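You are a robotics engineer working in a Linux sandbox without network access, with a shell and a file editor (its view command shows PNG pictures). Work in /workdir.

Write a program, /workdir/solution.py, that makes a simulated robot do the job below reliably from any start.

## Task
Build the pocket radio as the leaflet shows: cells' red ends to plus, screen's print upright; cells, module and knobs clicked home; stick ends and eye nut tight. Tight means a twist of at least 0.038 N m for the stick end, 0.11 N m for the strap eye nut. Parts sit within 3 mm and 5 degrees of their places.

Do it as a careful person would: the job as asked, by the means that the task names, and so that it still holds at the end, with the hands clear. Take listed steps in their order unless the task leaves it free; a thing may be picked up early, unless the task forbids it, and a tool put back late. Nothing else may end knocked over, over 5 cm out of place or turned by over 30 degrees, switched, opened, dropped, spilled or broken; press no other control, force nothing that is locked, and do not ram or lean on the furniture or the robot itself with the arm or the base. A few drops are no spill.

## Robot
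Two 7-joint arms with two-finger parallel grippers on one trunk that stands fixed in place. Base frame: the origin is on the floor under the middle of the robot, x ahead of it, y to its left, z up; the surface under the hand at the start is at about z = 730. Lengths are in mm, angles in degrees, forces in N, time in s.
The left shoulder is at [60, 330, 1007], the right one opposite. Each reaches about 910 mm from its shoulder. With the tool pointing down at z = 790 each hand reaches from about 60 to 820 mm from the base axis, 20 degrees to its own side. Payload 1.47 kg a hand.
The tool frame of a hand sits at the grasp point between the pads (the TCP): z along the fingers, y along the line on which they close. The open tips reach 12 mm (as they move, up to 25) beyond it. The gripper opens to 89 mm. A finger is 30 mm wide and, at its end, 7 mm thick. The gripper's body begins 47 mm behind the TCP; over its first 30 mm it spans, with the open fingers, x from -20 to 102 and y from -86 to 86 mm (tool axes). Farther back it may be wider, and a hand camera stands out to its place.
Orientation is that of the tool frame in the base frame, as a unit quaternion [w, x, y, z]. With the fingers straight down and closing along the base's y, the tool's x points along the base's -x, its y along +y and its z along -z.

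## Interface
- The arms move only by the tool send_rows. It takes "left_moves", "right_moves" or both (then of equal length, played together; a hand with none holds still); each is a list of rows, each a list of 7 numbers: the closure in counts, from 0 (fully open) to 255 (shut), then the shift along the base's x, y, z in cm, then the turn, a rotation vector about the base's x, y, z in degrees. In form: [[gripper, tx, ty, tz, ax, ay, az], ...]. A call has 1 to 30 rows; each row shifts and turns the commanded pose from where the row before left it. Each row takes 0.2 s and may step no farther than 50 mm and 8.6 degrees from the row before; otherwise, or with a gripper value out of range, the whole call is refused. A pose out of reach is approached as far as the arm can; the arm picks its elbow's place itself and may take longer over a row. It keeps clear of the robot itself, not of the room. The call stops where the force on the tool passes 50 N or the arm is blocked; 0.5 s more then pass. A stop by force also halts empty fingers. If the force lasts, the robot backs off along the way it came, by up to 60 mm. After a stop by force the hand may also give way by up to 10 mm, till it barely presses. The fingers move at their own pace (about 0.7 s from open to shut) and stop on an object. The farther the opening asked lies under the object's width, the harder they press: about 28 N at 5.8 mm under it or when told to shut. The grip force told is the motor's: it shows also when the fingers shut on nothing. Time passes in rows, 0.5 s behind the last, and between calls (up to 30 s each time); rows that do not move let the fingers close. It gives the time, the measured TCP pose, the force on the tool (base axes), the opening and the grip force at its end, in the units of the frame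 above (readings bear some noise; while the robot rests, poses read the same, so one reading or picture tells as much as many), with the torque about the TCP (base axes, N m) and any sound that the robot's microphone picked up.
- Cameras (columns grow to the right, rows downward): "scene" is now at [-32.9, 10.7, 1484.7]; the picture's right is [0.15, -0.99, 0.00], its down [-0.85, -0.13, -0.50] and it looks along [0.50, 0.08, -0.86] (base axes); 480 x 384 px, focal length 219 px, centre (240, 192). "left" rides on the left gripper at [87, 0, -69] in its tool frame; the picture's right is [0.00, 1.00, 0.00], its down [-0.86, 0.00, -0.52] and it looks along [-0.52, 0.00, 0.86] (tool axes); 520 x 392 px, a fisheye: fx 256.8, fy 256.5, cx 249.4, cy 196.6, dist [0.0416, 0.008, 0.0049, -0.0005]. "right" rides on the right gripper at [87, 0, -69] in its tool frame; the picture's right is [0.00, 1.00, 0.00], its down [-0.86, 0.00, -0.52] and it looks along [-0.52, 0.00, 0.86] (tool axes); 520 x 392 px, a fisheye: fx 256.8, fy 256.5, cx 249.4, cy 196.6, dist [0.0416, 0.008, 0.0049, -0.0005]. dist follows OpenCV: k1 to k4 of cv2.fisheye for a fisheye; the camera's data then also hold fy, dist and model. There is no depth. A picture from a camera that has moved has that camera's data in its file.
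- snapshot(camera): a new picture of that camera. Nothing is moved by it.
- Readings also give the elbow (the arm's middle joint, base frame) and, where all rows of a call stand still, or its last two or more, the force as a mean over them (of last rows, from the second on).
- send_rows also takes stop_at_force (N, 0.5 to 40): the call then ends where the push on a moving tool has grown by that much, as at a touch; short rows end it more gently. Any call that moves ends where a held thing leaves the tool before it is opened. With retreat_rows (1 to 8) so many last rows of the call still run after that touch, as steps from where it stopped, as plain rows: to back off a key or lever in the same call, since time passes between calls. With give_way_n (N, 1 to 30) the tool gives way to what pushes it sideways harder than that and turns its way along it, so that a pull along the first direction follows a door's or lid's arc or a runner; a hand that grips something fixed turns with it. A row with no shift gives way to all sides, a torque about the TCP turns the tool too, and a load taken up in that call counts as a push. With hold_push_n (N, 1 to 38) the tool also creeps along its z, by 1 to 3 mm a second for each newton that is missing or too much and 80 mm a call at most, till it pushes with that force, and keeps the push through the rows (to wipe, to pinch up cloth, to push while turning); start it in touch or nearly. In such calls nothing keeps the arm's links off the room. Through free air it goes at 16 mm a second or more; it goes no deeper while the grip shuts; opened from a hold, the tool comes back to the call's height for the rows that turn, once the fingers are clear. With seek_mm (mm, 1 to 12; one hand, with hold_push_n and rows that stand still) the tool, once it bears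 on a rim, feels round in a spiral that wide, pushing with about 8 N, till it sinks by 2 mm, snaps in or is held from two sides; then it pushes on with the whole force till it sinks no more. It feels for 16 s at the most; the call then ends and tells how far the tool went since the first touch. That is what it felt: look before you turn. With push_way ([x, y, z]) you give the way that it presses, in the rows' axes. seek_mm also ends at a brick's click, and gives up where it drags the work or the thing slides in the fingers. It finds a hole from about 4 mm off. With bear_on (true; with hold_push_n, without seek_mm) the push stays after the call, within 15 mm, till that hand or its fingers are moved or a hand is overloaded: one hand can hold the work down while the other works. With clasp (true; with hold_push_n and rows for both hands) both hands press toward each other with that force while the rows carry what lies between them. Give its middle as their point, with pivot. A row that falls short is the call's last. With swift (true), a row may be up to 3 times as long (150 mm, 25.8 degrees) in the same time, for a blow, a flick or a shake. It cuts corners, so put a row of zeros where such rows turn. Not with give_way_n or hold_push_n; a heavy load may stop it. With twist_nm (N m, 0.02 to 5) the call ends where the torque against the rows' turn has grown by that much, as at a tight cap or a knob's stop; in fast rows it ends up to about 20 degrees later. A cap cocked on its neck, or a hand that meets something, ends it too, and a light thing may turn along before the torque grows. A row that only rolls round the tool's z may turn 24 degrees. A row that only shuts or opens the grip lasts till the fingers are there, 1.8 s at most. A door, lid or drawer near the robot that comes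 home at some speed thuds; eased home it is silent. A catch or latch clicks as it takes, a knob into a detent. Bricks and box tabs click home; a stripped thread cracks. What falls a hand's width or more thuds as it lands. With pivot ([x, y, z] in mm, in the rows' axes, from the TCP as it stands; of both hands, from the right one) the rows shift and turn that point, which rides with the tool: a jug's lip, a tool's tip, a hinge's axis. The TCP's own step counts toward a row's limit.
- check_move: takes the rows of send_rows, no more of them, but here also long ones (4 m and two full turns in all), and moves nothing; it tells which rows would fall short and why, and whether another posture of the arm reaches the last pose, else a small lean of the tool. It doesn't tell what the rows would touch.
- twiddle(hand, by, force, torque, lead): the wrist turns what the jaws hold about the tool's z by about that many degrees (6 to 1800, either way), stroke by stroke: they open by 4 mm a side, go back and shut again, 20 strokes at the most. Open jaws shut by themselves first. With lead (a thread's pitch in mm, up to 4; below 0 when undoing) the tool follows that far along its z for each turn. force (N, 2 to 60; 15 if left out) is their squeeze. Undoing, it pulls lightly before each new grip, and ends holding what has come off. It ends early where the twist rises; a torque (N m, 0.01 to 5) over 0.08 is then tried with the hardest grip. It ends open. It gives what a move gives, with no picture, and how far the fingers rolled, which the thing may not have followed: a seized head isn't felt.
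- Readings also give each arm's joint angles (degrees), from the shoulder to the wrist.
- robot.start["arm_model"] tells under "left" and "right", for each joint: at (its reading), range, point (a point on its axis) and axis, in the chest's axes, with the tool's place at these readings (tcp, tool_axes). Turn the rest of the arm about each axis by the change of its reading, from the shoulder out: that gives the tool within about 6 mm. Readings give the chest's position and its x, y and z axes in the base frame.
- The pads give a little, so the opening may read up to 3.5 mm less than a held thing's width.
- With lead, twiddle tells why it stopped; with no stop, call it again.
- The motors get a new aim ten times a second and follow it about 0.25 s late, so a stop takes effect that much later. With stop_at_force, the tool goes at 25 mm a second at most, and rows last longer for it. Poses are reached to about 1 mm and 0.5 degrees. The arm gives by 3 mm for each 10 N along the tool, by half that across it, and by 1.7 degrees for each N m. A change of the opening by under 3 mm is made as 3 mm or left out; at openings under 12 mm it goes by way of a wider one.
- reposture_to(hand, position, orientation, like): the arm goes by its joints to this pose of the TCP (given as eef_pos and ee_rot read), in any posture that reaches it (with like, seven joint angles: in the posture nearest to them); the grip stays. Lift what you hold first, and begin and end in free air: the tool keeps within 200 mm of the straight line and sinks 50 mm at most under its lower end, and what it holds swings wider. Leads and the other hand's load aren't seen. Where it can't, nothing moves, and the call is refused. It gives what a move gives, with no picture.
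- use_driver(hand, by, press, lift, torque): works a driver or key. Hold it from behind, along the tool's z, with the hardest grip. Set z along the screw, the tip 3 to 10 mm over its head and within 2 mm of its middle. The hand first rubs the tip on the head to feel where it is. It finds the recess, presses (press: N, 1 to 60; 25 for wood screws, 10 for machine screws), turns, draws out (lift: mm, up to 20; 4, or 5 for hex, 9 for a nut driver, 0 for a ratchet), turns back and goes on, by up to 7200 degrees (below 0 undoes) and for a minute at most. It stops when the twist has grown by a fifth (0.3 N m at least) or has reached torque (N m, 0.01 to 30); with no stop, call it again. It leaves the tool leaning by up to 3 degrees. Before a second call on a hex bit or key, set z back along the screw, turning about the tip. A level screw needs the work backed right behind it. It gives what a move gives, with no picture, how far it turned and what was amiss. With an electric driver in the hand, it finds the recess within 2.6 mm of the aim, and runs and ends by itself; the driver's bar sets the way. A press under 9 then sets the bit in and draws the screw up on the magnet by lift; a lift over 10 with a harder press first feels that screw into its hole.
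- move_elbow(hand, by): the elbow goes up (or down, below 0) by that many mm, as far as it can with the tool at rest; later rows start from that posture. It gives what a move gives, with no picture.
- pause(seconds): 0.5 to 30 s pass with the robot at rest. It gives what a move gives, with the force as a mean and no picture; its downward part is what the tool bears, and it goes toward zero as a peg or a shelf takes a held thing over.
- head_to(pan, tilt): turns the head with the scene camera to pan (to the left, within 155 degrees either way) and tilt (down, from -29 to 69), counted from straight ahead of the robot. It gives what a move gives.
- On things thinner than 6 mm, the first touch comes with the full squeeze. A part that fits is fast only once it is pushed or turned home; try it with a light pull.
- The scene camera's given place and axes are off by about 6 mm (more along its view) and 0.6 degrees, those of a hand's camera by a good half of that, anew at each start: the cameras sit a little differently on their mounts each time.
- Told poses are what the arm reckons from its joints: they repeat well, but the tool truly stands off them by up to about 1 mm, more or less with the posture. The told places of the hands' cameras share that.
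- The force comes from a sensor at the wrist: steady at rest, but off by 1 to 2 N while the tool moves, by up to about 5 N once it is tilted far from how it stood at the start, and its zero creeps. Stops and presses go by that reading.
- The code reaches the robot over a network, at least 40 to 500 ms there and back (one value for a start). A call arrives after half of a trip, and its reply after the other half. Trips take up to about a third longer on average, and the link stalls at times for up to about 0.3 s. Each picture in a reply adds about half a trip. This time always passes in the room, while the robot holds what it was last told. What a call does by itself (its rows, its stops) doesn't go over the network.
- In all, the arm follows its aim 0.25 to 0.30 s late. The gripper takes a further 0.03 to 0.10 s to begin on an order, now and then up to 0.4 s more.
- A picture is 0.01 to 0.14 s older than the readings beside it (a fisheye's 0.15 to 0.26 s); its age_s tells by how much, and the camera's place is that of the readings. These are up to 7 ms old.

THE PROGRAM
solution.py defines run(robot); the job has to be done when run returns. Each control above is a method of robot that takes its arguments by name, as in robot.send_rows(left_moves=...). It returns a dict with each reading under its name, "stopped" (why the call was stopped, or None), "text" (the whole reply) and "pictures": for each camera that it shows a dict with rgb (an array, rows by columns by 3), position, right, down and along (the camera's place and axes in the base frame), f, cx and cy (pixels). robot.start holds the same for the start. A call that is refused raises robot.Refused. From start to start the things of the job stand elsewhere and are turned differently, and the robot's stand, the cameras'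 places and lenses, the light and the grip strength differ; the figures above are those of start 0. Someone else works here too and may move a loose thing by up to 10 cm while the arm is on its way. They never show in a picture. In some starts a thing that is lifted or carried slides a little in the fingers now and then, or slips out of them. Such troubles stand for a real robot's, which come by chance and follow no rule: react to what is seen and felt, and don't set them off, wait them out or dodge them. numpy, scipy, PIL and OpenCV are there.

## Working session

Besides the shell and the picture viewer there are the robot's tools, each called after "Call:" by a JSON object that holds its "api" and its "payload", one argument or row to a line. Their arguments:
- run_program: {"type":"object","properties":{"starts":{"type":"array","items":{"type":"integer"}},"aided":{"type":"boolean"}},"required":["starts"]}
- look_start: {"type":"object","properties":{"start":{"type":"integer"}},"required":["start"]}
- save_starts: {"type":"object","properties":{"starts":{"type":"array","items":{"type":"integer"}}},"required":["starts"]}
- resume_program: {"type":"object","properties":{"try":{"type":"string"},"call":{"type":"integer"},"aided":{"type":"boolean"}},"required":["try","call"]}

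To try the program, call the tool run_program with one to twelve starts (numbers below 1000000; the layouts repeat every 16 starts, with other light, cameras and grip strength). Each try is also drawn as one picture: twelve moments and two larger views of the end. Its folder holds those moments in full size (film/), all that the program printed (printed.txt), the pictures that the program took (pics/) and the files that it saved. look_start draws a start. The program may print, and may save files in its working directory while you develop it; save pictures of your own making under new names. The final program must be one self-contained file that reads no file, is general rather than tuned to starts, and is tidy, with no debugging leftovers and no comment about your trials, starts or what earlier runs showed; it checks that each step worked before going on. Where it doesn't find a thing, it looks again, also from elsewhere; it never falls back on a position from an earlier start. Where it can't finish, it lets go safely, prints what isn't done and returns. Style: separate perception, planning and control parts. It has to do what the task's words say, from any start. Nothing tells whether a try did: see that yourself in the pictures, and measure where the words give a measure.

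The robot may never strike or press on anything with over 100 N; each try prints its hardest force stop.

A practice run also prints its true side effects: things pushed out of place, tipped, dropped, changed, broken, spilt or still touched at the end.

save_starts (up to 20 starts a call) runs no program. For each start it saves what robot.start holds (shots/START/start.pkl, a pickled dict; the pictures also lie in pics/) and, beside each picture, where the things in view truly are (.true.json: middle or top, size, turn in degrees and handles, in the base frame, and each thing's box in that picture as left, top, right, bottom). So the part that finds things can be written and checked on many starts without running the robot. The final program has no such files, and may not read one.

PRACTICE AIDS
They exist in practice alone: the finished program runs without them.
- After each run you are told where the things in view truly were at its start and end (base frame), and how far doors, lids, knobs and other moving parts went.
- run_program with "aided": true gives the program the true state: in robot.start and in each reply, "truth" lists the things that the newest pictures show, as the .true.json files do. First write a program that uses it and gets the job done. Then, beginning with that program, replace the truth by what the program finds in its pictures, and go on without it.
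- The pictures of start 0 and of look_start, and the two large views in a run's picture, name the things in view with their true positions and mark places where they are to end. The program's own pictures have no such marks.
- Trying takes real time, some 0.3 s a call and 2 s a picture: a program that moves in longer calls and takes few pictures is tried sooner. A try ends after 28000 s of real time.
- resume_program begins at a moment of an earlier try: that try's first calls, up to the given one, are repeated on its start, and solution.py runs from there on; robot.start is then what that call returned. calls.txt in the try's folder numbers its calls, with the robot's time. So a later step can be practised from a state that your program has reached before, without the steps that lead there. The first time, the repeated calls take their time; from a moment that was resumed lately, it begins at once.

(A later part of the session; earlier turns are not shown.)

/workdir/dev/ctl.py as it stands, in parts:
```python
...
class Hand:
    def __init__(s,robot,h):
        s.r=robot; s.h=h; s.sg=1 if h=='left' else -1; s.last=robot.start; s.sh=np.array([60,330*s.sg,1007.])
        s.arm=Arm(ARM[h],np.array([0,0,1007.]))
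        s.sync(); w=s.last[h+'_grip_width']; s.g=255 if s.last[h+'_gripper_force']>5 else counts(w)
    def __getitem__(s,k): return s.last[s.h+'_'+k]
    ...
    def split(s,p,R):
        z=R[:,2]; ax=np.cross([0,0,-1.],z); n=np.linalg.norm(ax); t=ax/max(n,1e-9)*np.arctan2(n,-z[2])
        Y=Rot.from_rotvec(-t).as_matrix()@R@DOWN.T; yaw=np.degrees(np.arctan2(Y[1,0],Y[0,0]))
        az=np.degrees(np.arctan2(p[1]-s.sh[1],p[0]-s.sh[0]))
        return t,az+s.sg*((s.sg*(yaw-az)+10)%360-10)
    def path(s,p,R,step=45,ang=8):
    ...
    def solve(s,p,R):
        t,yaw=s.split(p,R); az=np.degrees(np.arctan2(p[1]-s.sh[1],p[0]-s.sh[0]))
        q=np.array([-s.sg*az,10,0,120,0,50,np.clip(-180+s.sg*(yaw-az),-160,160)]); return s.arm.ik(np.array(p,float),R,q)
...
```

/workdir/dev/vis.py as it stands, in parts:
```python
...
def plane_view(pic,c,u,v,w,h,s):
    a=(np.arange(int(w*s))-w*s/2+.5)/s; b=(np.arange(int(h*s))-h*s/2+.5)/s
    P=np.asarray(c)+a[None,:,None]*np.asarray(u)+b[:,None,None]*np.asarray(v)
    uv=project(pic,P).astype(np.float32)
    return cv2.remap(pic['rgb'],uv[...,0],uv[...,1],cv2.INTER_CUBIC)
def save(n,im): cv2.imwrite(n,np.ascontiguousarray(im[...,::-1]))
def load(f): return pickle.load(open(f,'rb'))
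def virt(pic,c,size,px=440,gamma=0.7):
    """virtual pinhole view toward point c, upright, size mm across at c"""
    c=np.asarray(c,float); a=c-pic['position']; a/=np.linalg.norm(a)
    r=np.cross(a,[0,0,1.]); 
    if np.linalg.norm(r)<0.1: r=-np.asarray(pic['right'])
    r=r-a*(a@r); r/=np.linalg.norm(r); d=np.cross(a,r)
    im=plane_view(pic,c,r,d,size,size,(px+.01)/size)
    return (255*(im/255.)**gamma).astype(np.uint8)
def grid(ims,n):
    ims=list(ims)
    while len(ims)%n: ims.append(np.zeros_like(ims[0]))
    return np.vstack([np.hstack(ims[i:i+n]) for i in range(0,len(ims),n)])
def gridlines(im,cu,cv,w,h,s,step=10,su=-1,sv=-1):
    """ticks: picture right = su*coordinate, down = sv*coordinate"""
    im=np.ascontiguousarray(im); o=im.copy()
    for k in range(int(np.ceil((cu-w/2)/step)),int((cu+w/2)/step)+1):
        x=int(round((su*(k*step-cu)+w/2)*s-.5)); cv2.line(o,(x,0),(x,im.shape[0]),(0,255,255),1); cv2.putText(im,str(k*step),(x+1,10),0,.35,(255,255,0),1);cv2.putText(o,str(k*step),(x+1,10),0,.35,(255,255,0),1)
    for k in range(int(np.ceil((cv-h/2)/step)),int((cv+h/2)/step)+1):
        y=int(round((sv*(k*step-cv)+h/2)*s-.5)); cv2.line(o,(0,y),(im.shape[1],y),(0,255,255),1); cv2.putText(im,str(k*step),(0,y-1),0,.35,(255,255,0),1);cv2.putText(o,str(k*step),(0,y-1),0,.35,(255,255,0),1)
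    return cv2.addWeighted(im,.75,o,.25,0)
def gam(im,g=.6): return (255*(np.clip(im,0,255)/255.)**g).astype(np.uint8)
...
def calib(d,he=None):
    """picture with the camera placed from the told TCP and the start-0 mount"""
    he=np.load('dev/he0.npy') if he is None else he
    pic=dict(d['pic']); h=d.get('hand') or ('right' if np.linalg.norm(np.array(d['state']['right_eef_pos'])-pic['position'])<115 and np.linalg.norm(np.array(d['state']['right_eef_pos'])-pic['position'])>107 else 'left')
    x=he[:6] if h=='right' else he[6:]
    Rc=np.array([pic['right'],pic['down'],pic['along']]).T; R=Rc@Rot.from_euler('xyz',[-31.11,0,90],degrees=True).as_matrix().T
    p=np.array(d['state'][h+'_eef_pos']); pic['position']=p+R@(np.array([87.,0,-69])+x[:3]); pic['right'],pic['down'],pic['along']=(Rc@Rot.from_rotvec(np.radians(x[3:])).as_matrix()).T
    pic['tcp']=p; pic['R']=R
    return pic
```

```bash
cd /workdir && cat > /tmp/v.py <<'E'
import sys; sys.path.insert(0,'dev')
from vis import *
V=load('dev/cal_views.pkl')
C=np.array([443.5,25.5,0])
for i,v in enumerate(V): print(i,np.round(v['position']-C),end=';')
ims=[]
d=[np.hypot(*(v['position']-C)[:2]) for v in V]
i=int(np.argmin(d)); print('best',i)
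im=gam(plane_view(V[i],C+[0,0,744],[0,-1,0],[-1,0,0],220,180,6),.55)
save('pics/sh.png',gridlines(im,0,0,220,180,6,10))
ims=[virt(V[k],C+[0,0,755],210,760,.55) for k in (2,5,8,11)]
save('pics/sh2.png',grid(ims,2))
E
python3 /tmp/v.py
```

```text
0 [-103.   -2.  919.];1 [-17.  -3. 906.];2 [-153.   -2.  893.];3 [-45.  41. 906.];4 [ -2. 103. 918.];5 [ -1.  15. 906.];6 [ 45.  45. 916.];7 [103.   1. 918.];8 [ 15.   0. 906.];9 [ 46. -45. 915.];10 [   1. -104.  918.];11 [  1. -18. 906.];12 [-103.    2.  926.];13 [-13.   3. 912.];14 [-153.    1.  901.];15 [-43. -40. 912.];16 [  -3. -103.  926.];17 [ -4. -13. 912.];18 [ 42. -46. 923.];19 [102.  -2. 926.];20 [ 12.  -4. 912.];21 [ 45.  43. 922.];22 [  2. 102. 926.];23 [  2.  12. 913.];best 23
```

View /workdir/pics/sh2.png

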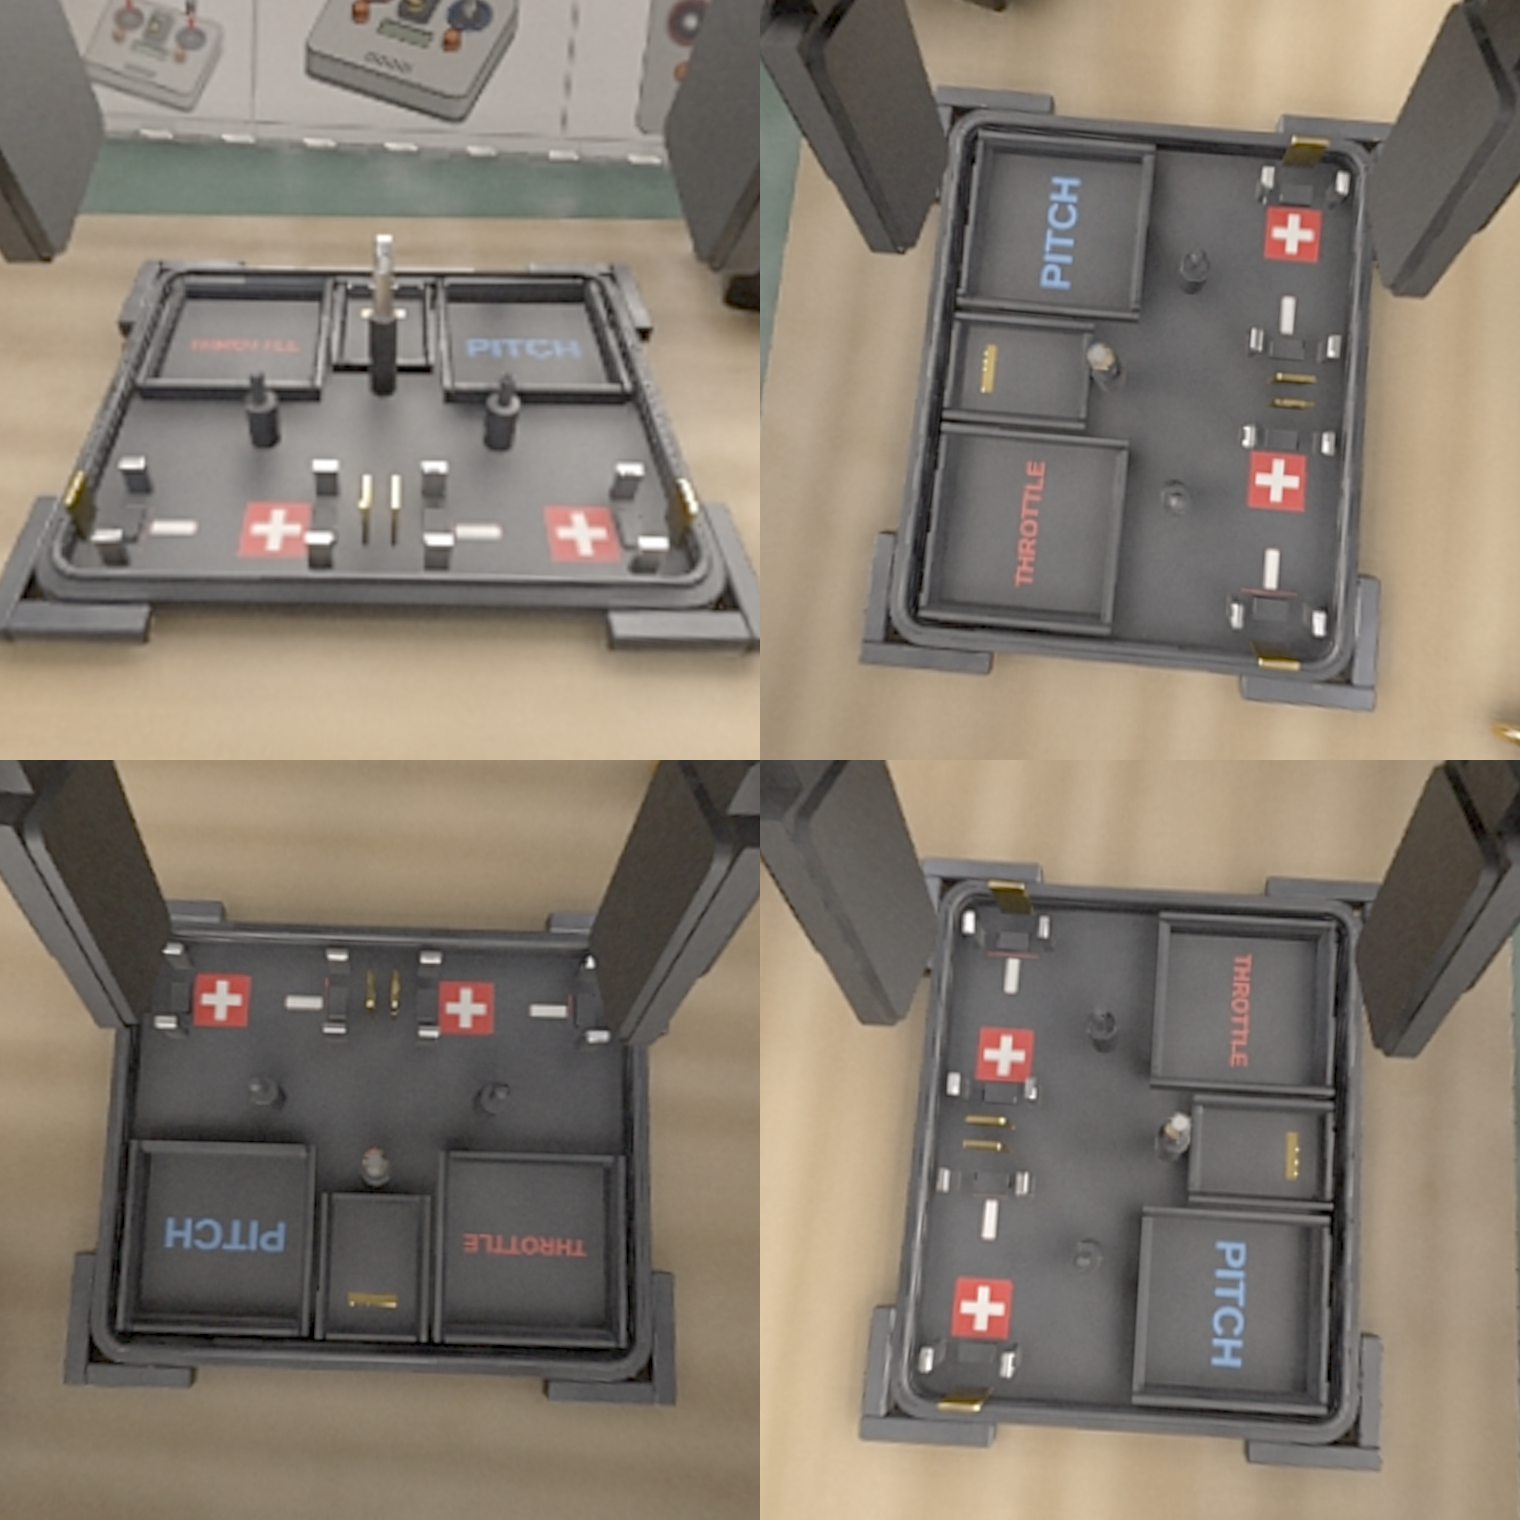

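```bash
cd /workdir && cat > src/a_geometry.py <<'E'
"""Builds the pocket radio from the parts that lie around its jig.

Lengths are in mm and angles in degrees; a pose is a 4 x 4 matrix. The file has five parts:
geometry, models of the things, perception, planning, and control with the job's steps.
"""
import itertools

import cv2
import numpy as np
from scipy.optimize import least_squares
from scipy.spatial.transform import Rotation

# ======================================================================================
# Geometry
# ======================================================================================

X, Y, Z = np.eye(3)


def shift(x=0.0, y=0.0, z=0.0):
    pose = np.eye(4)
    pose[:3, 3] = x, y, z
    return pose


def turn(axis, angle=1.0):
    """A turn about the origin; the axis's length multiplies the angle."""
    pose = np.eye(4)
    pose[:3, :3] = cv2.Rodrigues(np.radians(angle) * np.asarray(axis, float))[0]
    return pose


def inverse(pose):
    back = np.eye(4)
    back[:3, :3] = pose[:3, :3].T
    back[:3, 3] = -pose[:3, :3].T @ pose[:3, 3]
    return back


def apply(pose, points):
    return np.asarray(points, float) @ pose[:3, :3].T + pose[:3, 3]


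def placed(pose, position):
    """The same orientation at another position."""
    moved = pose.copy()
    moved[:3, 3] = position
    return moved


def nudged(pose, step, about=None):
    """The pose after a shift step[:3] and a turn step[3:] about a point, both in the outer axes."""
    about = pose[:3, 3] if about is None else about
    return shift(*(about + step[:3])) @ turn(step[3:]) @ shift(*-about) @ pose


def turn_between(start, end):
    """The rotation vector, in the outer axes, that leads from one orientation to the other."""
    return Rotation.from_matrix(end[:3, :3] @ start[:3, :3].T).as_rotvec(degrees=True)


def swing(start, end):
    """The rotation vector of the shortest turn from one direction to the other."""
    axis = np.cross(start, end)
    return unit(axis) * np.degrees(np.arctan2(norm(axis), np.dot(start, end)))


def norm(vectors):
    return np.linalg.norm(vectors, axis=-1)


def unit(vectors):
    return vectors / np.maximum(norm(vectors), 1e-9)[..., None]


def heading(vector):
    return np.degrees(np.arctan2(vector[1], vector[0]))


def wrapped(angle, period=360.0):
    return (angle + period / 2) % period - period / 2
E
cat > src/c_view.py <<'E'


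# ======================================================================================
# Perception
# ======================================================================================

CAMERA_IN_TOOL = shift(87, 0, -69) @ turn(Z, 90) @ turn(X, -31.11)


class View:
    """One picture with the pose of its camera and, for a hand's camera, of the tool."""

    def __init__(self, picture, tool_position=None, opening=0.0):
        self.rgb = np.asarray(picture["rgb"], np.float32)
        self.focal = np.array([picture["f"], picture.get("fy", picture["f"])])
        self.centre = np.array([picture["cx"], picture["cy"]])
        self.distortion = picture.get("dist")
        self.camera = np.eye(4)
        self.camera[:3] = np.transpose([picture[key] for key in ("right", "down", "along", "position")])
        self.opening = opening
        self.tool = None
        if tool_position is not None:
            self.tool = placed(self.camera @ inverse(CAMERA_IN_TOOL), tool_position)
            self.camera = self.tool @ CAMERA_IN_TOOL

    def project(self, points, camera=None):
        local = apply(inverse(self.camera if camera is None else camera), points)
        if self.distortion is None:
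            return self.centre + self.focal * local[..., :2] / np.maximum(local[..., 2:], 1.0)
        radius = norm(local[..., :2]) + 1e-9
        angle = np.arctan2(radius, local[..., 2])
        bent = angle * np.polyval([*self.distortion[::-1], 1.0], angle ** 2)
        return self.centre + self.focal * local[..., :2] * (bent / radius)[..., None]

    def flattened(self, frame, half, scale, image=None):
        """The picture laid on the frame's xy plane: rows run along its x, columns along its y."""
        xs, ys = (np.arange(-round(h * scale), round(h * scale) + 1) / scale for h in half)
        points = apply(frame, np.stack(np.broadcast_arrays(xs[:, None], ys[None], 0.0), -1))
        return sample(self.rgb if image is None else image, self.project(points))


def sample(image, pixels):
    pixels = np.asarray(pixels, np.float32)
    return cv2.remap(image, pixels[..., 0], pixels[..., 1], cv2.INTER_LINEAR)


def peak(response):
    """The highest value of a response map and its place, from the map's middle, finer than a cell."""
    cell = np.array(np.unravel_index(response.argmax(), response.shape))
    place = cell - (np.array(response.shape) - 1) / 2
    if (cell == 0).any() or (cell == np.array(response.shape) - 1).any():
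        return -1.0, place
    for axis, step in enumerate(np.eye(2, dtype=int)):
        before, top, after = (response[tuple(cell + k * step)] for k in (-1, 0, 1))
        place[axis] += 0.5 * (before - after) / min(before - 2 * top + after, -1e-9)
    return float(response.max()), place
E
cat > dev/ds.py <<'E'
import sys,glob,pickle,os,numpy as np,cv2
np.set_printoptions(linewidth=200,suppress=True,precision=2)
src=''.join(open(f).read() for f in sorted(glob.glob('/workdir/src/*.py')))
exec(compile(src,'src','exec'),globals())
RUNS={int(d.split('start')[1])%16:d for d in glob.glob('/workdir/runs/01[01]_start*')}
def load(f): return pickle.load(open(f,'rb'))
def save(n,im): cv2.imwrite(n,np.ascontiguousarray(np.clip(im,0,255).astype(np.uint8)[...,::-1]))
def grid(ims,n):
    ims=list(ims)
    while len(ims)%n: ims.append(np.zeros_like(ims[0]))
    return np.vstack([np.hstack(ims[i:i+n]) for i in range(0,len(ims),n)])
def mkview(f):
    d=load(f); h=d['hand']; v=View(d['pic'],d['state'][h+'_eef_pos'],d['state'][h+'_grip_width']); v.hand=h; v.truth=d['truth']; v.file=f; v.state=d['state']; return v
def views(s,tag='',h=''): return [mkview(f) for f in sorted(glob.glob(f'{RUNS[s]}/snap_*{h}_{tag}*.pkl'))]
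def true(v,name,near=None):
    t=[t for t in v.truth if t['name']==name]
    if near is not None: t.sort(key=lambda t:np.hypot(*(np.array(t['centre'])-near)[:2]))
    return t[0] if t else None
class Virt:
    """upright virtual pinhole view toward c for drawing"""
    def __init__(s,v,c,size,px,g=.7):
        s.v=v; s.c=np.array(c,float); s.e=v.camera[:3,3]; a=unit(s.c-s.e); r=np.cross(a,Z)
        if norm(r)<.1: r=-v.camera[:3,0]
        s.r=unit(r-a*(a@r)); s.d=np.cross(a,s.r); s.a=a; s.k=px/size; s.px=px
        t=(np.arange(px)-px/2+.5)/s.k; uv=v.project(s.c+t[None,:,None]*s.r+t[:,None,None]*s.d).astype(np.float32)
        im=cv2.remap(v.rgb,uv[...,0],uv[...,1],cv2.INTER_CUBIC); s.im=(255*(np.clip(im,0,255)/255)**g).astype(np.uint8)
    def uv(s,P):
        d=P-s.e; d=d*(norm(s.c-s.e)/(d@s.a))[:,None]; return np.c_[d@s.r,d@s.d]*s.k+s.px/2-.5
    def dots(s,P,col=(0,255,255),r=1):
        for u in s.uv(P): cv2.circle(s.im,tuple(int(x) for x in np.round(u*16)),int(r*16),col,-1,cv2.LINE_AA,4)
        return s
    def text(s,t): cv2.putText(s.im,t,(3,12),0,.42,(255,255,0),1,cv2.LINE_AA); return s
E
cat > src/d_calib.py <<'E'


def mark_template(bars, half, scale):
    """A picture of a mark that is made of centred bars, each given by its half sizes."""
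    xs, ys = (np.abs(np.arange(-round(h * scale), round(h * scale) + 1)) for h in half)
    ink = [np.outer(np.clip(a * scale - xs + 0.5, 0, 1), np.clip(b * scale - ys + 0.5, 0, 1)) for a, b in bars]
    return cv2.GaussianBlur(np.max(ink, 0).astype(np.float32), (0, 0), 0.45 * scale)


def match_mark(view, shell, mark, reach, scale=3):
    """How well a floor mark fits at each offset from the place where the shell's pose puts it."""
    place, bars, half, tint = mark
    patch = view.flattened(shell @ shift(*place), np.add(half, reach), scale) @ np.float32(tint)
    if sum(tint) == 0:
        patch = cv2.GaussianBlur(patch - np.median(patch), (0, 0), 0.5 * scale)
        patch = np.maximum(patch - 0.15 * patch.max(), 0)
    return cv2.matchTemplate(patch, mark_template(bars, half, scale), cv2.TM_CCOEFF_NORMED)


def see_marks(view, shell, reach):
    """The floor marks that the view shows, as places on the shell and their pixels."""
    joint = sum(np.maximum(match_mark(view, shell, mark, reach, 1.5), 0) ** 2 for mark in FLOOR_MARKS)
    shell = shell @ shift(*peak(joint)[1] / 1.5)
    places, pixels = [], []
    for mark in FLOOR_MARKS:
        score, offset = peak(match_mark(view, shell, mark, 3))
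        if score > 0.72:
            places.append(mark[0])
            pixels.append(view.project(apply(shell @ shift(*offset / 3), mark[0])))
    return np.reshape(places, (-1, 3)), np.reshape(pixels, (-1, 2))


def calibrate(views, shell):
    """Fits a hand camera's mount and the back shell's pose to the floor marks in several views.

    Returns the mount, the shell's pose and how many marks bear them out.
    """
    def unpack(x):
        return nudged(CAMERA_IN_TOOL, x[:6]), shell @ shift(x[6], x[7]) @ turn(Z, x[8])

    def misses(x):
        mount, pose = unpack(x)
        slack = x[9:].reshape(-1, 6)
        return np.concatenate([view.project(apply(pose, places), nudged(view.tool, give) @ mount) - pixels
                               for view, give, (places, pixels) in zip(views, slack, seen)])

    spread = np.r_[[5.0] * 3, [0.6] * 3, 50, 50, 10, np.tile([0.35] * 3 + [0.06] * 3, len(views))]
    x = np.zeros(len(spread))
    for reach in (22, 4):
        seen = [see_marks(view, unpack(x)[1], reach) for view in views]
        x = least_squares(lambda x: np.r_[misses(x).ravel() / 0.2, x / spread], x, loss="soft_l1", x_scale=spread).x
        for view in views:
            view.camera = view.tool @ unpack(x)[0]
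    calibrate.x=x; calibrate.m=misses(x); calibrate.seen=seen
    return *unpack(x), int((norm(misses(x)) < 0.6).sum())
E
cat > src/b_models.py <<'E'


# ======================================================================================
# Models of the things
# ======================================================================================

BENCH_Z = 730.0
BOARD_Z = 741.0

# The shell's frame has its origin under the shell's middle, on the board; x points to the gimbals' side.
# A floor mark: its place, its bars and the window around it (half sizes), and the colour mix that shows it.
PLUS = [(5.6, 1.5), (1.5, 5.6)], (6.7, 6.7), (0, 1, 0)
MINUS = [(1.5, 5.6)], (4, 7.4), (0, 1, 0)
FLOOR_MARKS = [((-41.8, 25.0, 2.75), *PLUS), ((-41.8, -49.4, 2.75), *PLUS),
               ((-41.8, 50.1, 2.75), *MINUS), ((-41.8, -24.3, 2.75), *MINUS),
               ((28.8, 43.3, 2.75), [(2.4, 17.75)], (6.7, 20), (1, 0, -1)),
               ((28.9, -44.1, 2.75), [(4.0, 17.75)], (6.7, 20), (-1, 0, 1))]
E
cat > /tmp/t.py <<'E'
sys_path=__import__('sys').path.insert(0,'/workdir/dev')
from ds import *
import time
out={}; R=[]
for s in range(16):
    for h in('left','right'):
        V=views(s,'cal',h)
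        C=np.array(true(V[0],'radio back shell')['centre']); t0=time.time()
        m,sh,n=calibrate(V,shift(C[0]+4,C[1]-5,741)); x=calibrate.x
        print(s,h[0],n,len(calibrate.m),'rms %.2f'%(np.median(abs(calibrate.m))*1.48),x[:6],'shell',sh[:2,3]-C[:2],'%.2f'%x[8],'slack',x[9:].reshape(-1,6).std(0),'%.1fs'%(time.time()-t0))
        out[s,h]=m,sh
pickle.dump(out,open('/workdir/dev/cal.pkl','wb'))
E
python3 /tmp/t.py
```

```text
0 l 30 30 rms 0.10 [-1.15  3.46 -1.14 -0.17 -0.12 -0.05] shell [0.18 0.47] -0.05 slack [0.33 0.58 0.33 0.02 0.02 0.1 ] 0.5s
0 r 30 30 rms 0.08 [-0.94 -0.02  0.66  0.23  0.17 -0.01] shell [0.55 0.09] 0.06 slack [0.09 0.5  0.1  0.01 0.01 0.09] 0.4s
1 l 30 30 rms 0.08 [-1.11 -0.84 -0.95 -0.14 -0.22  0.02] shell [0.08 0.01] 0.12 slack [0.24 0.17 0.11 0.01 0.01 0.02] 0.4s
1 r 30 30 rms 0.07 [-0.71 -0.26 -1.13  0.07  0.03 -0.01] shell [0.71 0.16] -0.00 slack [0.16 0.45 0.25 0.02 0.01 0.01] 0.4s
2 l 30 30 rms 0.06 [ 1.79 -1.52 -3.18 -0.41  0.21  0.03] shell [0.66 0.62] 0.09 slack [0.05 0.2  0.21 0.01 0.   0.04] 0.4s
2 r 30 30 rms 0.09 [-5.04  3.35  7.18 -0.47 -0.06 -0.05] shell [-0.05  0.56] 0.09 slack [0.12 0.11 0.07 0.   0.   0.05] 0.5s
3 l 30 30 rms 0.08 [-0.36 -1.34  3.42 -0.02 -0.37  0.02] shell [-0.    0.56] -0.24 slack [0.15 0.13 0.19 0.01 0.01 0.04] 0.5s
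3 r 30 30 rms 0.07 [-1.13  0.07  4.07 -0.18 -0.13 -0.03] shell [0.19 1.07] 0.05 slack [0.26 0.3  0.15 0.02 0.01 0.03] 0.4s
4 l 30 30 rms 0.10 [-4.55  0.27  5.33 -0.11 -0.28  0.02] shell [-0.07  0.32] 0.18 slack [0.12 0.11 0.08 0.01 0.01 0.02] 0.5s
4 r 30 30 rms 0.08 [-3.1   1.18 -1.3  -0.28  0.01 -0.02] shell [0.59 0.46] 0.07 slack [0.17 0.24 0.09 0.01 0.01 0.02] 0.5s
5 l 30 30 rms 0.09 [-5.03  1.85  3.12 -0.28  0.01 -0.03] shell [-0.01  0.85] -0.02 slack [0.09 0.05 0.11 0.01 0.01 0.04] 0.5s
5 r 30 30 rms 0.09 [-4.21 -0.41  1.98  0.05  0.08  0.01] shell [0.16 0.49] 0.14 slack [0.12 0.12 0.08 0.   0.01 0.05] 0.4s
6 l 30 30 rms 0.07 [-3.06 -3.27  4.22 -0.13 -0.28  0.06] shell [-0.23 -0.32] -0.25 slack [0.06 0.05 0.16 0.01 0.01 0.02] 0.6s
6 r 30 30 rms 0.10 [-2.42  0.74  1.9  -0.57 -0.41 -0.02] shell [0.35 0.71] -0.05 slack [0.08 0.05 0.09 0.01 0.01 0.03] 0.5s
7 l 30 30 rms 0.10 [-4.77  0.94 10.96 -0.08 -0.1  -0.05] shell [0.42 0.68] 0.19 slack [0.17 0.15 0.26 0.02 0.01 0.04] 0.6s
7 r 29 30 rms 0.08 [ 3.44 -3.13 -2.51 -0.14 -0.16  0.06] shell [0.05 0.67] 0.05 slack [0.18 0.08 0.6  0.01 0.01 0.05] 0.5s
8 l 30 30 rms 0.08 [ 4.27  0.86 -4.49  0.16 -0.31 -0.04] shell [ 0.27 -0.8 ] 0.07 slack [0.23 0.27 0.13 0.02 0.01 0.02] 0.4s
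8 r 30 30 rms 0.08 [ 1.73 -0.89  2.55 -0.46 -0.21  0.02] shell [ 0.8  -0.49] 0.24 slack [0.1  0.27 0.19 0.01 0.01 0.01] 0.5s
9 l 30 30 rms 0.10 [-5.44 -1.05 11.22  0.18  0.07  0.03] shell [-0.63 -0.28] -0.73 slack [0.18 0.14 0.37 0.01 0.01 0.03] 0.5s
9 r 30 30 rms 0.06 [-5.15 -3.1   0.8  -0.36 -0.26  0.07] shell [ 0.87 -0.85] -0.42 slack [0.3  0.33 0.26 0.02 0.01 0.06] 0.7s
10 l 30 30 rms 0.10 [-2.61  0.01  4.13 -0.2   0.22 -0.  ] shell [-0.1   1.74] 0.38 slack [0.11 0.15 0.09 0.01 0.   0.01] 0.4s
10 r 30 30 rms 0.08 [ 3.37  1.22  1.58  0.21 -0.13 -0.04] shell [0.01 1.25] 0.22 slack [0.43 0.2  0.2  0.02 0.02 0.02] 0.5s
11 l 30 30 rms 0.08 [ 0.17 -1.2   3.    0.04  0.1   0.05] shell [-0.17  0.77] -0.37 slack [0.25 0.34 0.44 0.01 0.01 0.04] 0.4s
11 r 30 30 rms 0.08 [ 1.08  4.72 -6.41  0.07 -0.09 -0.04] shell [0.59 0.97] -0.06 slack [0.48 1.08 0.75 0.02 0.02 0.13] 0.6s
12 l 30 30 rms 0.10 [ 1.14  0.63  3.59 -0.2  -0.39 -0.  ] shell [0.8  0.51] -0.02 slack [0.5  0.16 0.27 0.01 0.02 0.05] 0.5s
12 r 30 30 rms 0.06 [-5.    4.26  0.86 -0.21 -0.29 -0.08] shell [0.42 0.3 ] 0.19 slack [0.35 0.18 0.35 0.01 0.02 0.01] 0.4s
13 l 30 30 rms 0.10 [-0.98 -0.56  0.89 -0.09 -0.14 -0.  ] shell [1.23 1.65] 0.20 slack [0.34 0.1  0.51 0.01 0.01 0.05] 0.4s
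13 r 30 30 rms 0.07 [ 2.55  2.36  1.33  0.09 -0.04 -0.05] shell [-0.03  1.34] 0.10 slack [0.06 0.14 0.31 0.01 0.01 0.02] 0.4s
14 l 30 30 rms 0.10 [-1.64 -0.22  0.22 -0.06 -0.23 -0.05] shell [ 0.21 -0.28] -0.40 slack [0.12 0.56 0.12 0.02 0.01 0.03] 0.4s
14 r 30 30 rms 0.08 [ 1.43 -0.3  -0.52 -0.22  0.25  0.01] shell [-0.06  1.11] 0.11 slack [0.37 0.26 0.22 0.02 0.02 0.04] 0.5s
15 l 30 30 rms 0.06 [-1.49  2.62  2.51  0.13 -0.13 -0.05] shell [0.57 0.73] 0.26 slack [0.37 0.16 0.13 0.01 0.01 0.02] 0.4s
15 r 30 30 rms 0.08 [-0.69  0.42  1.94 -0.55  0.06  0.01] shell [0.53 0.78] 0.14 slack [0.17 0.15 0.16 0.01 0.01 0.01] 0.4s
```

```bash
cd /workdir && cat > /tmp/t.py <<'E'
sys_path=__import__('sys').path.insert(0,'/workdir/dev')
from ds import *
cal=load('/workdir/dev/cal.pkl')
for s in range(16):
    for h in('left','right'):
        V=views(s,'cal',h)+views(s,'survey',h)[1:]; m,shell=cal[s,h]
        for v in V: v.camera=v.tool@m
        seen=[see_marks(v,shell,4) for v in V]; f0=V[0].focal.copy(); c0=V[0].centre.copy()
        def misses(x):
            mount=nudged(CAMERA_IN_TOOL,x[:6]); pose=shell@shift(x[6],x[7])@turn(Z,x[8]); sl=x[12:].reshape(-1,6)
            for v in V: v.focal=f0*(1+x[9]/100); v.centre=c0+x[10:12]
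            return np.concatenate([v.project(apply(pose,p),nudged(v.tool,g)@mount)-u for v,g,(p,u) in zip(V,sl,seen)])
        o=[]
        for sf in (1e-3,2):
            sp=np.r_[[6.]*3,[.6]*3,50,50,10,sf,sf*1.5,sf*1.5,np.tile([.35]*3+[.06]*3,len(V))]
            r=least_squares(lambda x:np.r_[misses(x).ravel()/.12,x/sp],np.zeros(len(sp)),loss='soft_l1',x_scale=sp); x=r.x
            sd=np.sqrt(np.diag(np.linalg.inv(r.jac.T@r.jac)))
            o.append(f'cost {r.cost:5.1f} {x[:3]}'+(f' f% {x[9]:.2f}+-{sd[9]:.2f} c {x[10:12]}+-{sd[10]:.1f} sd {sd[:3]}' if sf>1 else ''))
        print(s,h[0],*o)
E
python3 /tmp/t.py
```

```text
0 l cost  35.5 [-1.23  3.07 -1.07] cost  34.1 [-0.66  3.13 -1.83] f% 0.47+-0.38 c [-1.73 -0.35]+-1.6 sd [0.55 0.56 0.74]
0 r cost  33.3 [-1.    0.04  0.76] cost  31.2 [-0.21 -0.49 -0.46] f% 0.70+-0.37 c [-1.08  0.28]+-1.7 sd [0.51 0.6  0.73]
1 l cost  21.3 [-1.2  -1.05 -0.93] cost  18.5 [-0.27 -0.56 -2.01] f% 0.71+-0.37 c [ 0.56 -1.41]+-1.5 sd [0.51 0.57 0.76]
1 r cost  24.6 [-0.95  0.6  -1.1 ] cost  22.0 [-0.01  0.09 -2.79] f% 0.88+-0.40 c [-0.53  0.78]+-1.6 sd [0.57 0.56 0.82]
2 l cost  20.0 [ 1.84 -1.53 -3.11] cost  19.3 [ 2.29 -1.44 -3.79] f% 0.38+-0.37 c [-0.82 -0.1 ]+-1.6 sd [0.5 0.5 0.8]
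2 r cost  22.8 [-5.17  3.76  7.21] cost  18.9 [-4.27  3.1   5.92] f% 0.80+-0.35 c [-2.11 -0.1 ]+-1.5 sd [0.47 0.48 0.66]
3 l cost  26.2 [-0.35 -1.59  3.51] cost  23.7 [ 0.5  -1.25  2.52] f% 0.64+-0.36 c [-0.08 -1.54]+-1.5 sd [0.51 0.5  0.75]
3 r cost  26.1 [-1.28  0.49  4.13] cost  23.6 [-0.41 -0.06  2.97] f% 0.72+-0.37 c [-1.45 -0.35]+-1.6 sd [0.54 0.5  0.7 ]
4 l cost  19.8 [-4.52  0.37  5.42] cost  18.9 [-4.06  0.64  4.87] f% 0.37+-0.35 c [ 0.37 -0.69]+-1.5 sd [0.47 0.52 0.69]
4 r cost  27.5 [-3.24  1.41 -1.33] cost  26.6 [-2.68  1.17 -2.28] f% 0.52+-0.39 c [0.05 0.38]+-1.7 sd [0.57 0.58 0.78]
5 l cost  24.4 [-4.99  1.61  3.18] cost  23.7 [-4.58  1.7   2.48] f% 0.39+-0.35 c [-0.78  0.24]+-1.6 sd [0.48 0.53 0.7 ]
5 r cost  27.0 [-4.23 -0.21  2.05] cost  25.9 [-3.84 -0.58  1.19] f% 0.44+-0.36 c [-0.98  1.15]+-1.7 sd [0.5  0.6  0.72]
6 l cost  18.7 [-3.06 -3.38  4.27] cost  17.9 [-2.64 -3.33  3.64] f% 0.37+-0.35 c [-0.89  0.02]+-1.5 sd [0.47 0.51 0.71]
6 r cost  22.3 [-2.47  1.18  2.  ] cost  18.6 [-1.46  0.63  0.37] f% 0.93+-0.35 c [-1.45  0.71]+-1.7 sd [0.49 0.5  0.7 ]
7 l cost  23.7 [-4.77  1.32 11.05] cost  22.1 [-4.12  1.57 10.16] f% 0.58+-0.36 c [-1.12 -0.07]+-1.6 sd [0.48 0.56 0.65]
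7 r cost  32.5 [ 3.33 -3.13 -2.55] cost  31.1 [ 4.05 -3.52 -3.52] f% 0.57+-0.40 c [-0.53 -0.71]+-1.6 sd [0.55 0.55 0.82]
8 l cost  18.3 [ 4.27  1.01 -4.42] cost  17.2 [ 4.76  1.41 -5.09] f% 0.39+-0.34 c [ 1.28 -0.4 ]+-1.6 sd [0.5  0.56 0.71]
8 r cost  21.5 [1.71 0.07 2.6 ] cost  21.0 [ 1.89 -0.08  2.06] f% 0.23+-0.35 c [-0.5   1.23]+-1.6 sd [0.49 0.5  0.72]
9 l cost  38.4 [-5.53 -2.47 11.3 ] cost  34.9 [-4.43 -2.07  9.72] f% 0.96+-0.39 c [ 0.32 -0.43]+-1.6 sd [0.51 0.45 0.75]
9 r cost  20.9 [-5.26 -2.85  0.77] cost  19.4 [-4.86 -3.18  0.55] f% 0.22+-0.36 c [-1.77 -1.47]+-1.6 sd [0.5  0.49 0.74]
10 l cost  21.0 [-2.74 -0.15  4.13] cost  18.1 [-1.81  0.24  2.85] f% 0.79+-0.34 c [-0.   -0.83]+-1.5 sd [0.48 0.47 0.68]
10 r cost  24.8 [3.4  1.69 1.64] cost  24.2 [3.85 1.44 0.91] f% 0.41+-0.36 c [0.   0.28]+-1.6 sd [0.5  0.57 0.73]
11 l cost  26.6 [ 0.05 -2.14  3.16] cost  23.5 [ 1.16 -1.7   1.51] f% 0.91+-0.38 c [-0.48 -0.04]+-1.5 sd [0.57 0.56 0.8 ]
11 r cost  51.1 [ 0.63  5.48 -6.34] cost  47.1 [ 1.76  4.68 -8.36] f% 0.97+-0.40 c [-2.23  1.25]+-1.8 sd [0.64 0.61 0.87]
12 l cost  29.2 [1.06 0.18 3.65] cost  27.8 [1.76 0.37 2.82] f% 0.55+-0.38 c [-0.92 -0.77]+-1.5 sd [0.55 0.56 0.74]
12 r cost  24.1 [-5.3   5.44  0.88] cost  22.4 [-4.48  4.98 -0.26] f% 0.65+-0.37 c [-0.42 -0.06]+-1.6 sd [0.57 0.62 0.77]
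13 l cost  33.2 [-0.88 -0.99  1.04] cost  29.1 [ 0.35 -0.47 -0.74] f% 1.11+-0.43 c [0.99 0.01]+-1.6 sd [0.55 0.45 0.79]
13 r cost  23.5 [2.58 2.3  1.38] cost  22.3 [3.14 1.81 0.53] f% 0.48+-0.37 c [-1.47  0.4 ]+-1.6 sd [0.51 0.58 0.74]
14 l cost  27.9 [-1.6  -0.73  0.26] cost  27.3 [-1.56 -0.87  0.43] f% -0.04+-0.39 c [-1.47 -1.03]+-1.6 sd [0.53 0.48 0.77]
14 r cost  21.7 [ 1.4   0.17 -0.48] cost  21.4 [ 1.67  0.04 -0.74] f% 0.18+-0.36 c [-0.33 -0.59]+-1.5 sd [0.54 0.51 0.76]
15 l cost  16.9 [-1.49  2.24  2.55] cost  15.6 [-0.92  2.45  1.93] f% 0.43+-0.33 c [-0.45 -1.  ]+-1.5 sd [0.48 0.53 0.65]
15 r cost  23.6 [-0.86  0.8   1.91] cost  22.1 [-0.24  0.43  0.89] f% 0.57+-0.38 c [-1.25  0.27]+-1.6 sd [0.51 0.49 0.77]
```

```bash
cd /workdir && cat > /tmp/t.py <<'E'
sys_path=__import__('sys').path.insert(0,'/workdir/dev')
from ds import *
cal=load('/workdir/dev/cal.pkl')
M0=np.array([m[0] for m in FLOOR_MARKS])
Hs=np.zeros((13,13)); gs=np.zeros(13)
for s in range(16):
    for h in('left','right'):
        V=views(s,'cal',h)+views(s,'survey',h)[1:]; m,shell=cal[s,h]
        for v in V: v.camera=v.tool@m
        seen=[see_marks(v,shell,4) for v in V]
        idx=[[int(np.argmin(norm(M0-q))) for q in p] for p,u in seen]
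        def misses(x):
            M=M0+np.c_[x[:12].reshape(6,2),np.full(6,x[12])]; x=x[13:]
            mount=nudged(CAMERA_IN_TOOL,x[:6]); pose=shell@shift(x[6],x[7])@turn(Z,x[8]); sl=x[9:].reshape(-1,6)
            return np.concatenate([v.project(apply(pose,M[i]),nudged(v.tool,g)@mount)-u for v,g,(p,u),i in zip(V,sl,seen,idx)])
        sp=np.r_[[3.5]*3,[.4]*3,50,50,10,np.tile([.35]*3+[.06]*3,len(V))]
        f=lambda x:np.r_[misses(x).ravel()/.12,x[13:]/sp]
        r=least_squares(lambda y:f(np.r_[np.zeros(13),y]),np.zeros(len(sp)),x_scale=sp); x=np.r_[np.zeros(13),r.x]
        r0=f(x); J=np.array([(f(x+1e-3*e)-r0)/1e-3 for e in np.eye(len(x))]).T
        H=J.T@J; g=J.T@r0; K=H[:13,13:]@np.linalg.inv(H[13:,13:]); Hs+=H[:13,:13]-K@H[13:,:13]; gs+=g[:13]-K@g[13:]
Hs+=np.eye(13)*.1
d=-np.linalg.solve(Hs,gs); print(M0[:,:2]+d[:12].reshape(6,2),M0[0,2]+d[12],np.sqrt(np.diag(np.linalg.inv(Hs)))[12])
E
python3 /tmp/t.py
```

```text
[[-41.98  25.17]
 [-42.06 -49.75]
 [-41.95  50.41]
 [-42.03 -24.52]
 [ 29.22  43.62]
 [ 29.28 -44.33]] 3.68786685576028 0.44530129217954734
```

```bash
cd /workdir && python3 - <<'E'
s=open('src/b_models.py').read()
s=s[:s.index('FLOOR_MARKS =')]+'''FLOOR_MARKS = [((-42.0, 25.0, 3.2), *PLUS), ((-42.0, -49.95, 3.2), *PLUS),
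               ((-42.0, 50.2, 3.2), *MINUS), ((-42.0, -24.75, 3.2), *MINUS),
               ((29.25, 43.45, 3.2), [(2.4, 17.75)], (6.7, 20), (1, 0, -1)),
               ((29.25, -44.5, 3.2), [(4.0, 17.75)], (6.7, 20), (-1, 0, 1))]
'''
open('src/b_models.py','w').write(s)
E
cat >> dev/ds.py <<'E'
def cviews(s,tag='',h=''):
    cal=load('/workdir/dev/cal.pkl'); V=views(s,tag,h)
    for v in V: v.camera=v.tool@cal[s,v.hand][0]; v.shell=cal[s,v.hand][1]
    return V
E
cat > /tmp/t.py <<'E'
sys_path=__import__('sys').path.insert(0,'/workdir/dev')
from ds import *
out={}; 
for s in range(16):
    for h in('left','right'):
        V=views(s,'cal',h)
        C=np.array(true(V[0],'radio back shell')['centre'])
        m,sh,n=calibrate(V,shift(C[0]+4,C[1]-5,741)); out[s,h]=m,sh
        p=V[1].flattened(sh,(100,110),1); wood=np.median(np.r_[p[:20].reshape(-1,3),p[:,:15].reshape(-1,3),p[:,-15:].reshape(-1,3)],0)
        q=V[0].flattened(sh@shift(-42,25,3),(9,9),3)[...,1]; sharp=np.abs(np.diff(q,axis=0)).max()/np.ptp(q)
        print(s,h[0],wood.astype(int),'%.2f'%sharp,end=' | ')
    print()
pickle.dump(out,open('/workdir/dev/cal.pkl','wb'))
print(np.mean([m[:3,3] for m,_ in out.values()],0))
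E
python3 /tmp/t.py
```

```text
0 l [182 157 112] 0.15 | 0 r [164 142  98] 0.22 | 
1 l [179 153 109] 0.16 | 1 r [181 154 110] 0.22 | 
2 l [180 143 100] 0.18 | 2 r [157 122  84] 0.21 | 
3 l [122 100  68] 0.12 | 3 r [109  89  62] 0.16 | 
4 l [165 138  96] 0.17 | 4 r [133 113  83] 0.13 | 
5 l [202 169 121] 0.11 | 5 r [206 163 110] 0.13 | 
6 l [169 134  89] 0.22 | 6 r [157 128  87] 0.17 | 
7 l [145 122  84] 0.27 | 7 r [154 128  87] 0.12 | 
8 l [210 170 117] 0.26 | 8 r [193 157 108] 0.16 | 
9 l [124 106  72] 0.13 | 9 r [171 138  92] 0.20 | 
10 l [144 122  88] 0.20 | 10 r [146 115  79] 0.13 | 
11 l [145 116  79] 0.21 | 11 r [127 101  69] 0.15 | 
12 l [144 116  84] 0.15 | 12 r [123 102  74] 0.24 | 
13 l [130 109  71] 0.14 | 13 r [159 135  95] 0.14 | 
14 l [252 209 141] 0.17 | 14 r [238 205 142] 0.12 | 
15 l [254 231 165] 0.23 | 15 r [185 161 117] 0.23 | 
[ 86.46   0.24 -68.99]
```

```bash
cd /workdir && cat > /tmp/t.py <<'E'
sys_path=__import__('sys').path.insert(0,'/workdir/dev')
from ds import *
ims=[]
for name,size,ss in (('pitch gimbal',85,(0,12)),('link module',60,(12,7)),('screen board',125,(0,12))):
    for s in ss:
        for v in cviews(s,name.replace(' ','-'))[:2]:
            t=true(v,name,v.tool[:3,3]); ims.append(Virt(v,t['centre'],size,390,.6).text(f"{s} {t['size']} {t['yaw']}").im)
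save('/workdir/pics/a.png',grid(ims,4))
ims=[]
for name,size,ss in (('lithium cell',85,(8,7)),('stick end',32,(8,7)),('strap eye nut',38,(0,15)),('trim knob',30,(8,7))):
    for s in ss:
        for v in cviews(s,name.replace(' ','-'))[:2]:
            t=true(v,name,v.tool[:3,3]); ims.append(Virt(v,t['centre'],size,330,.8).text(f"{s} {t['size']} {t['yaw']} {t['tilt']}").im)
save('/workdir/pics/b.png',grid(ims,4))
E
python3 /tmp/t.py
```

```text
(no output)
```

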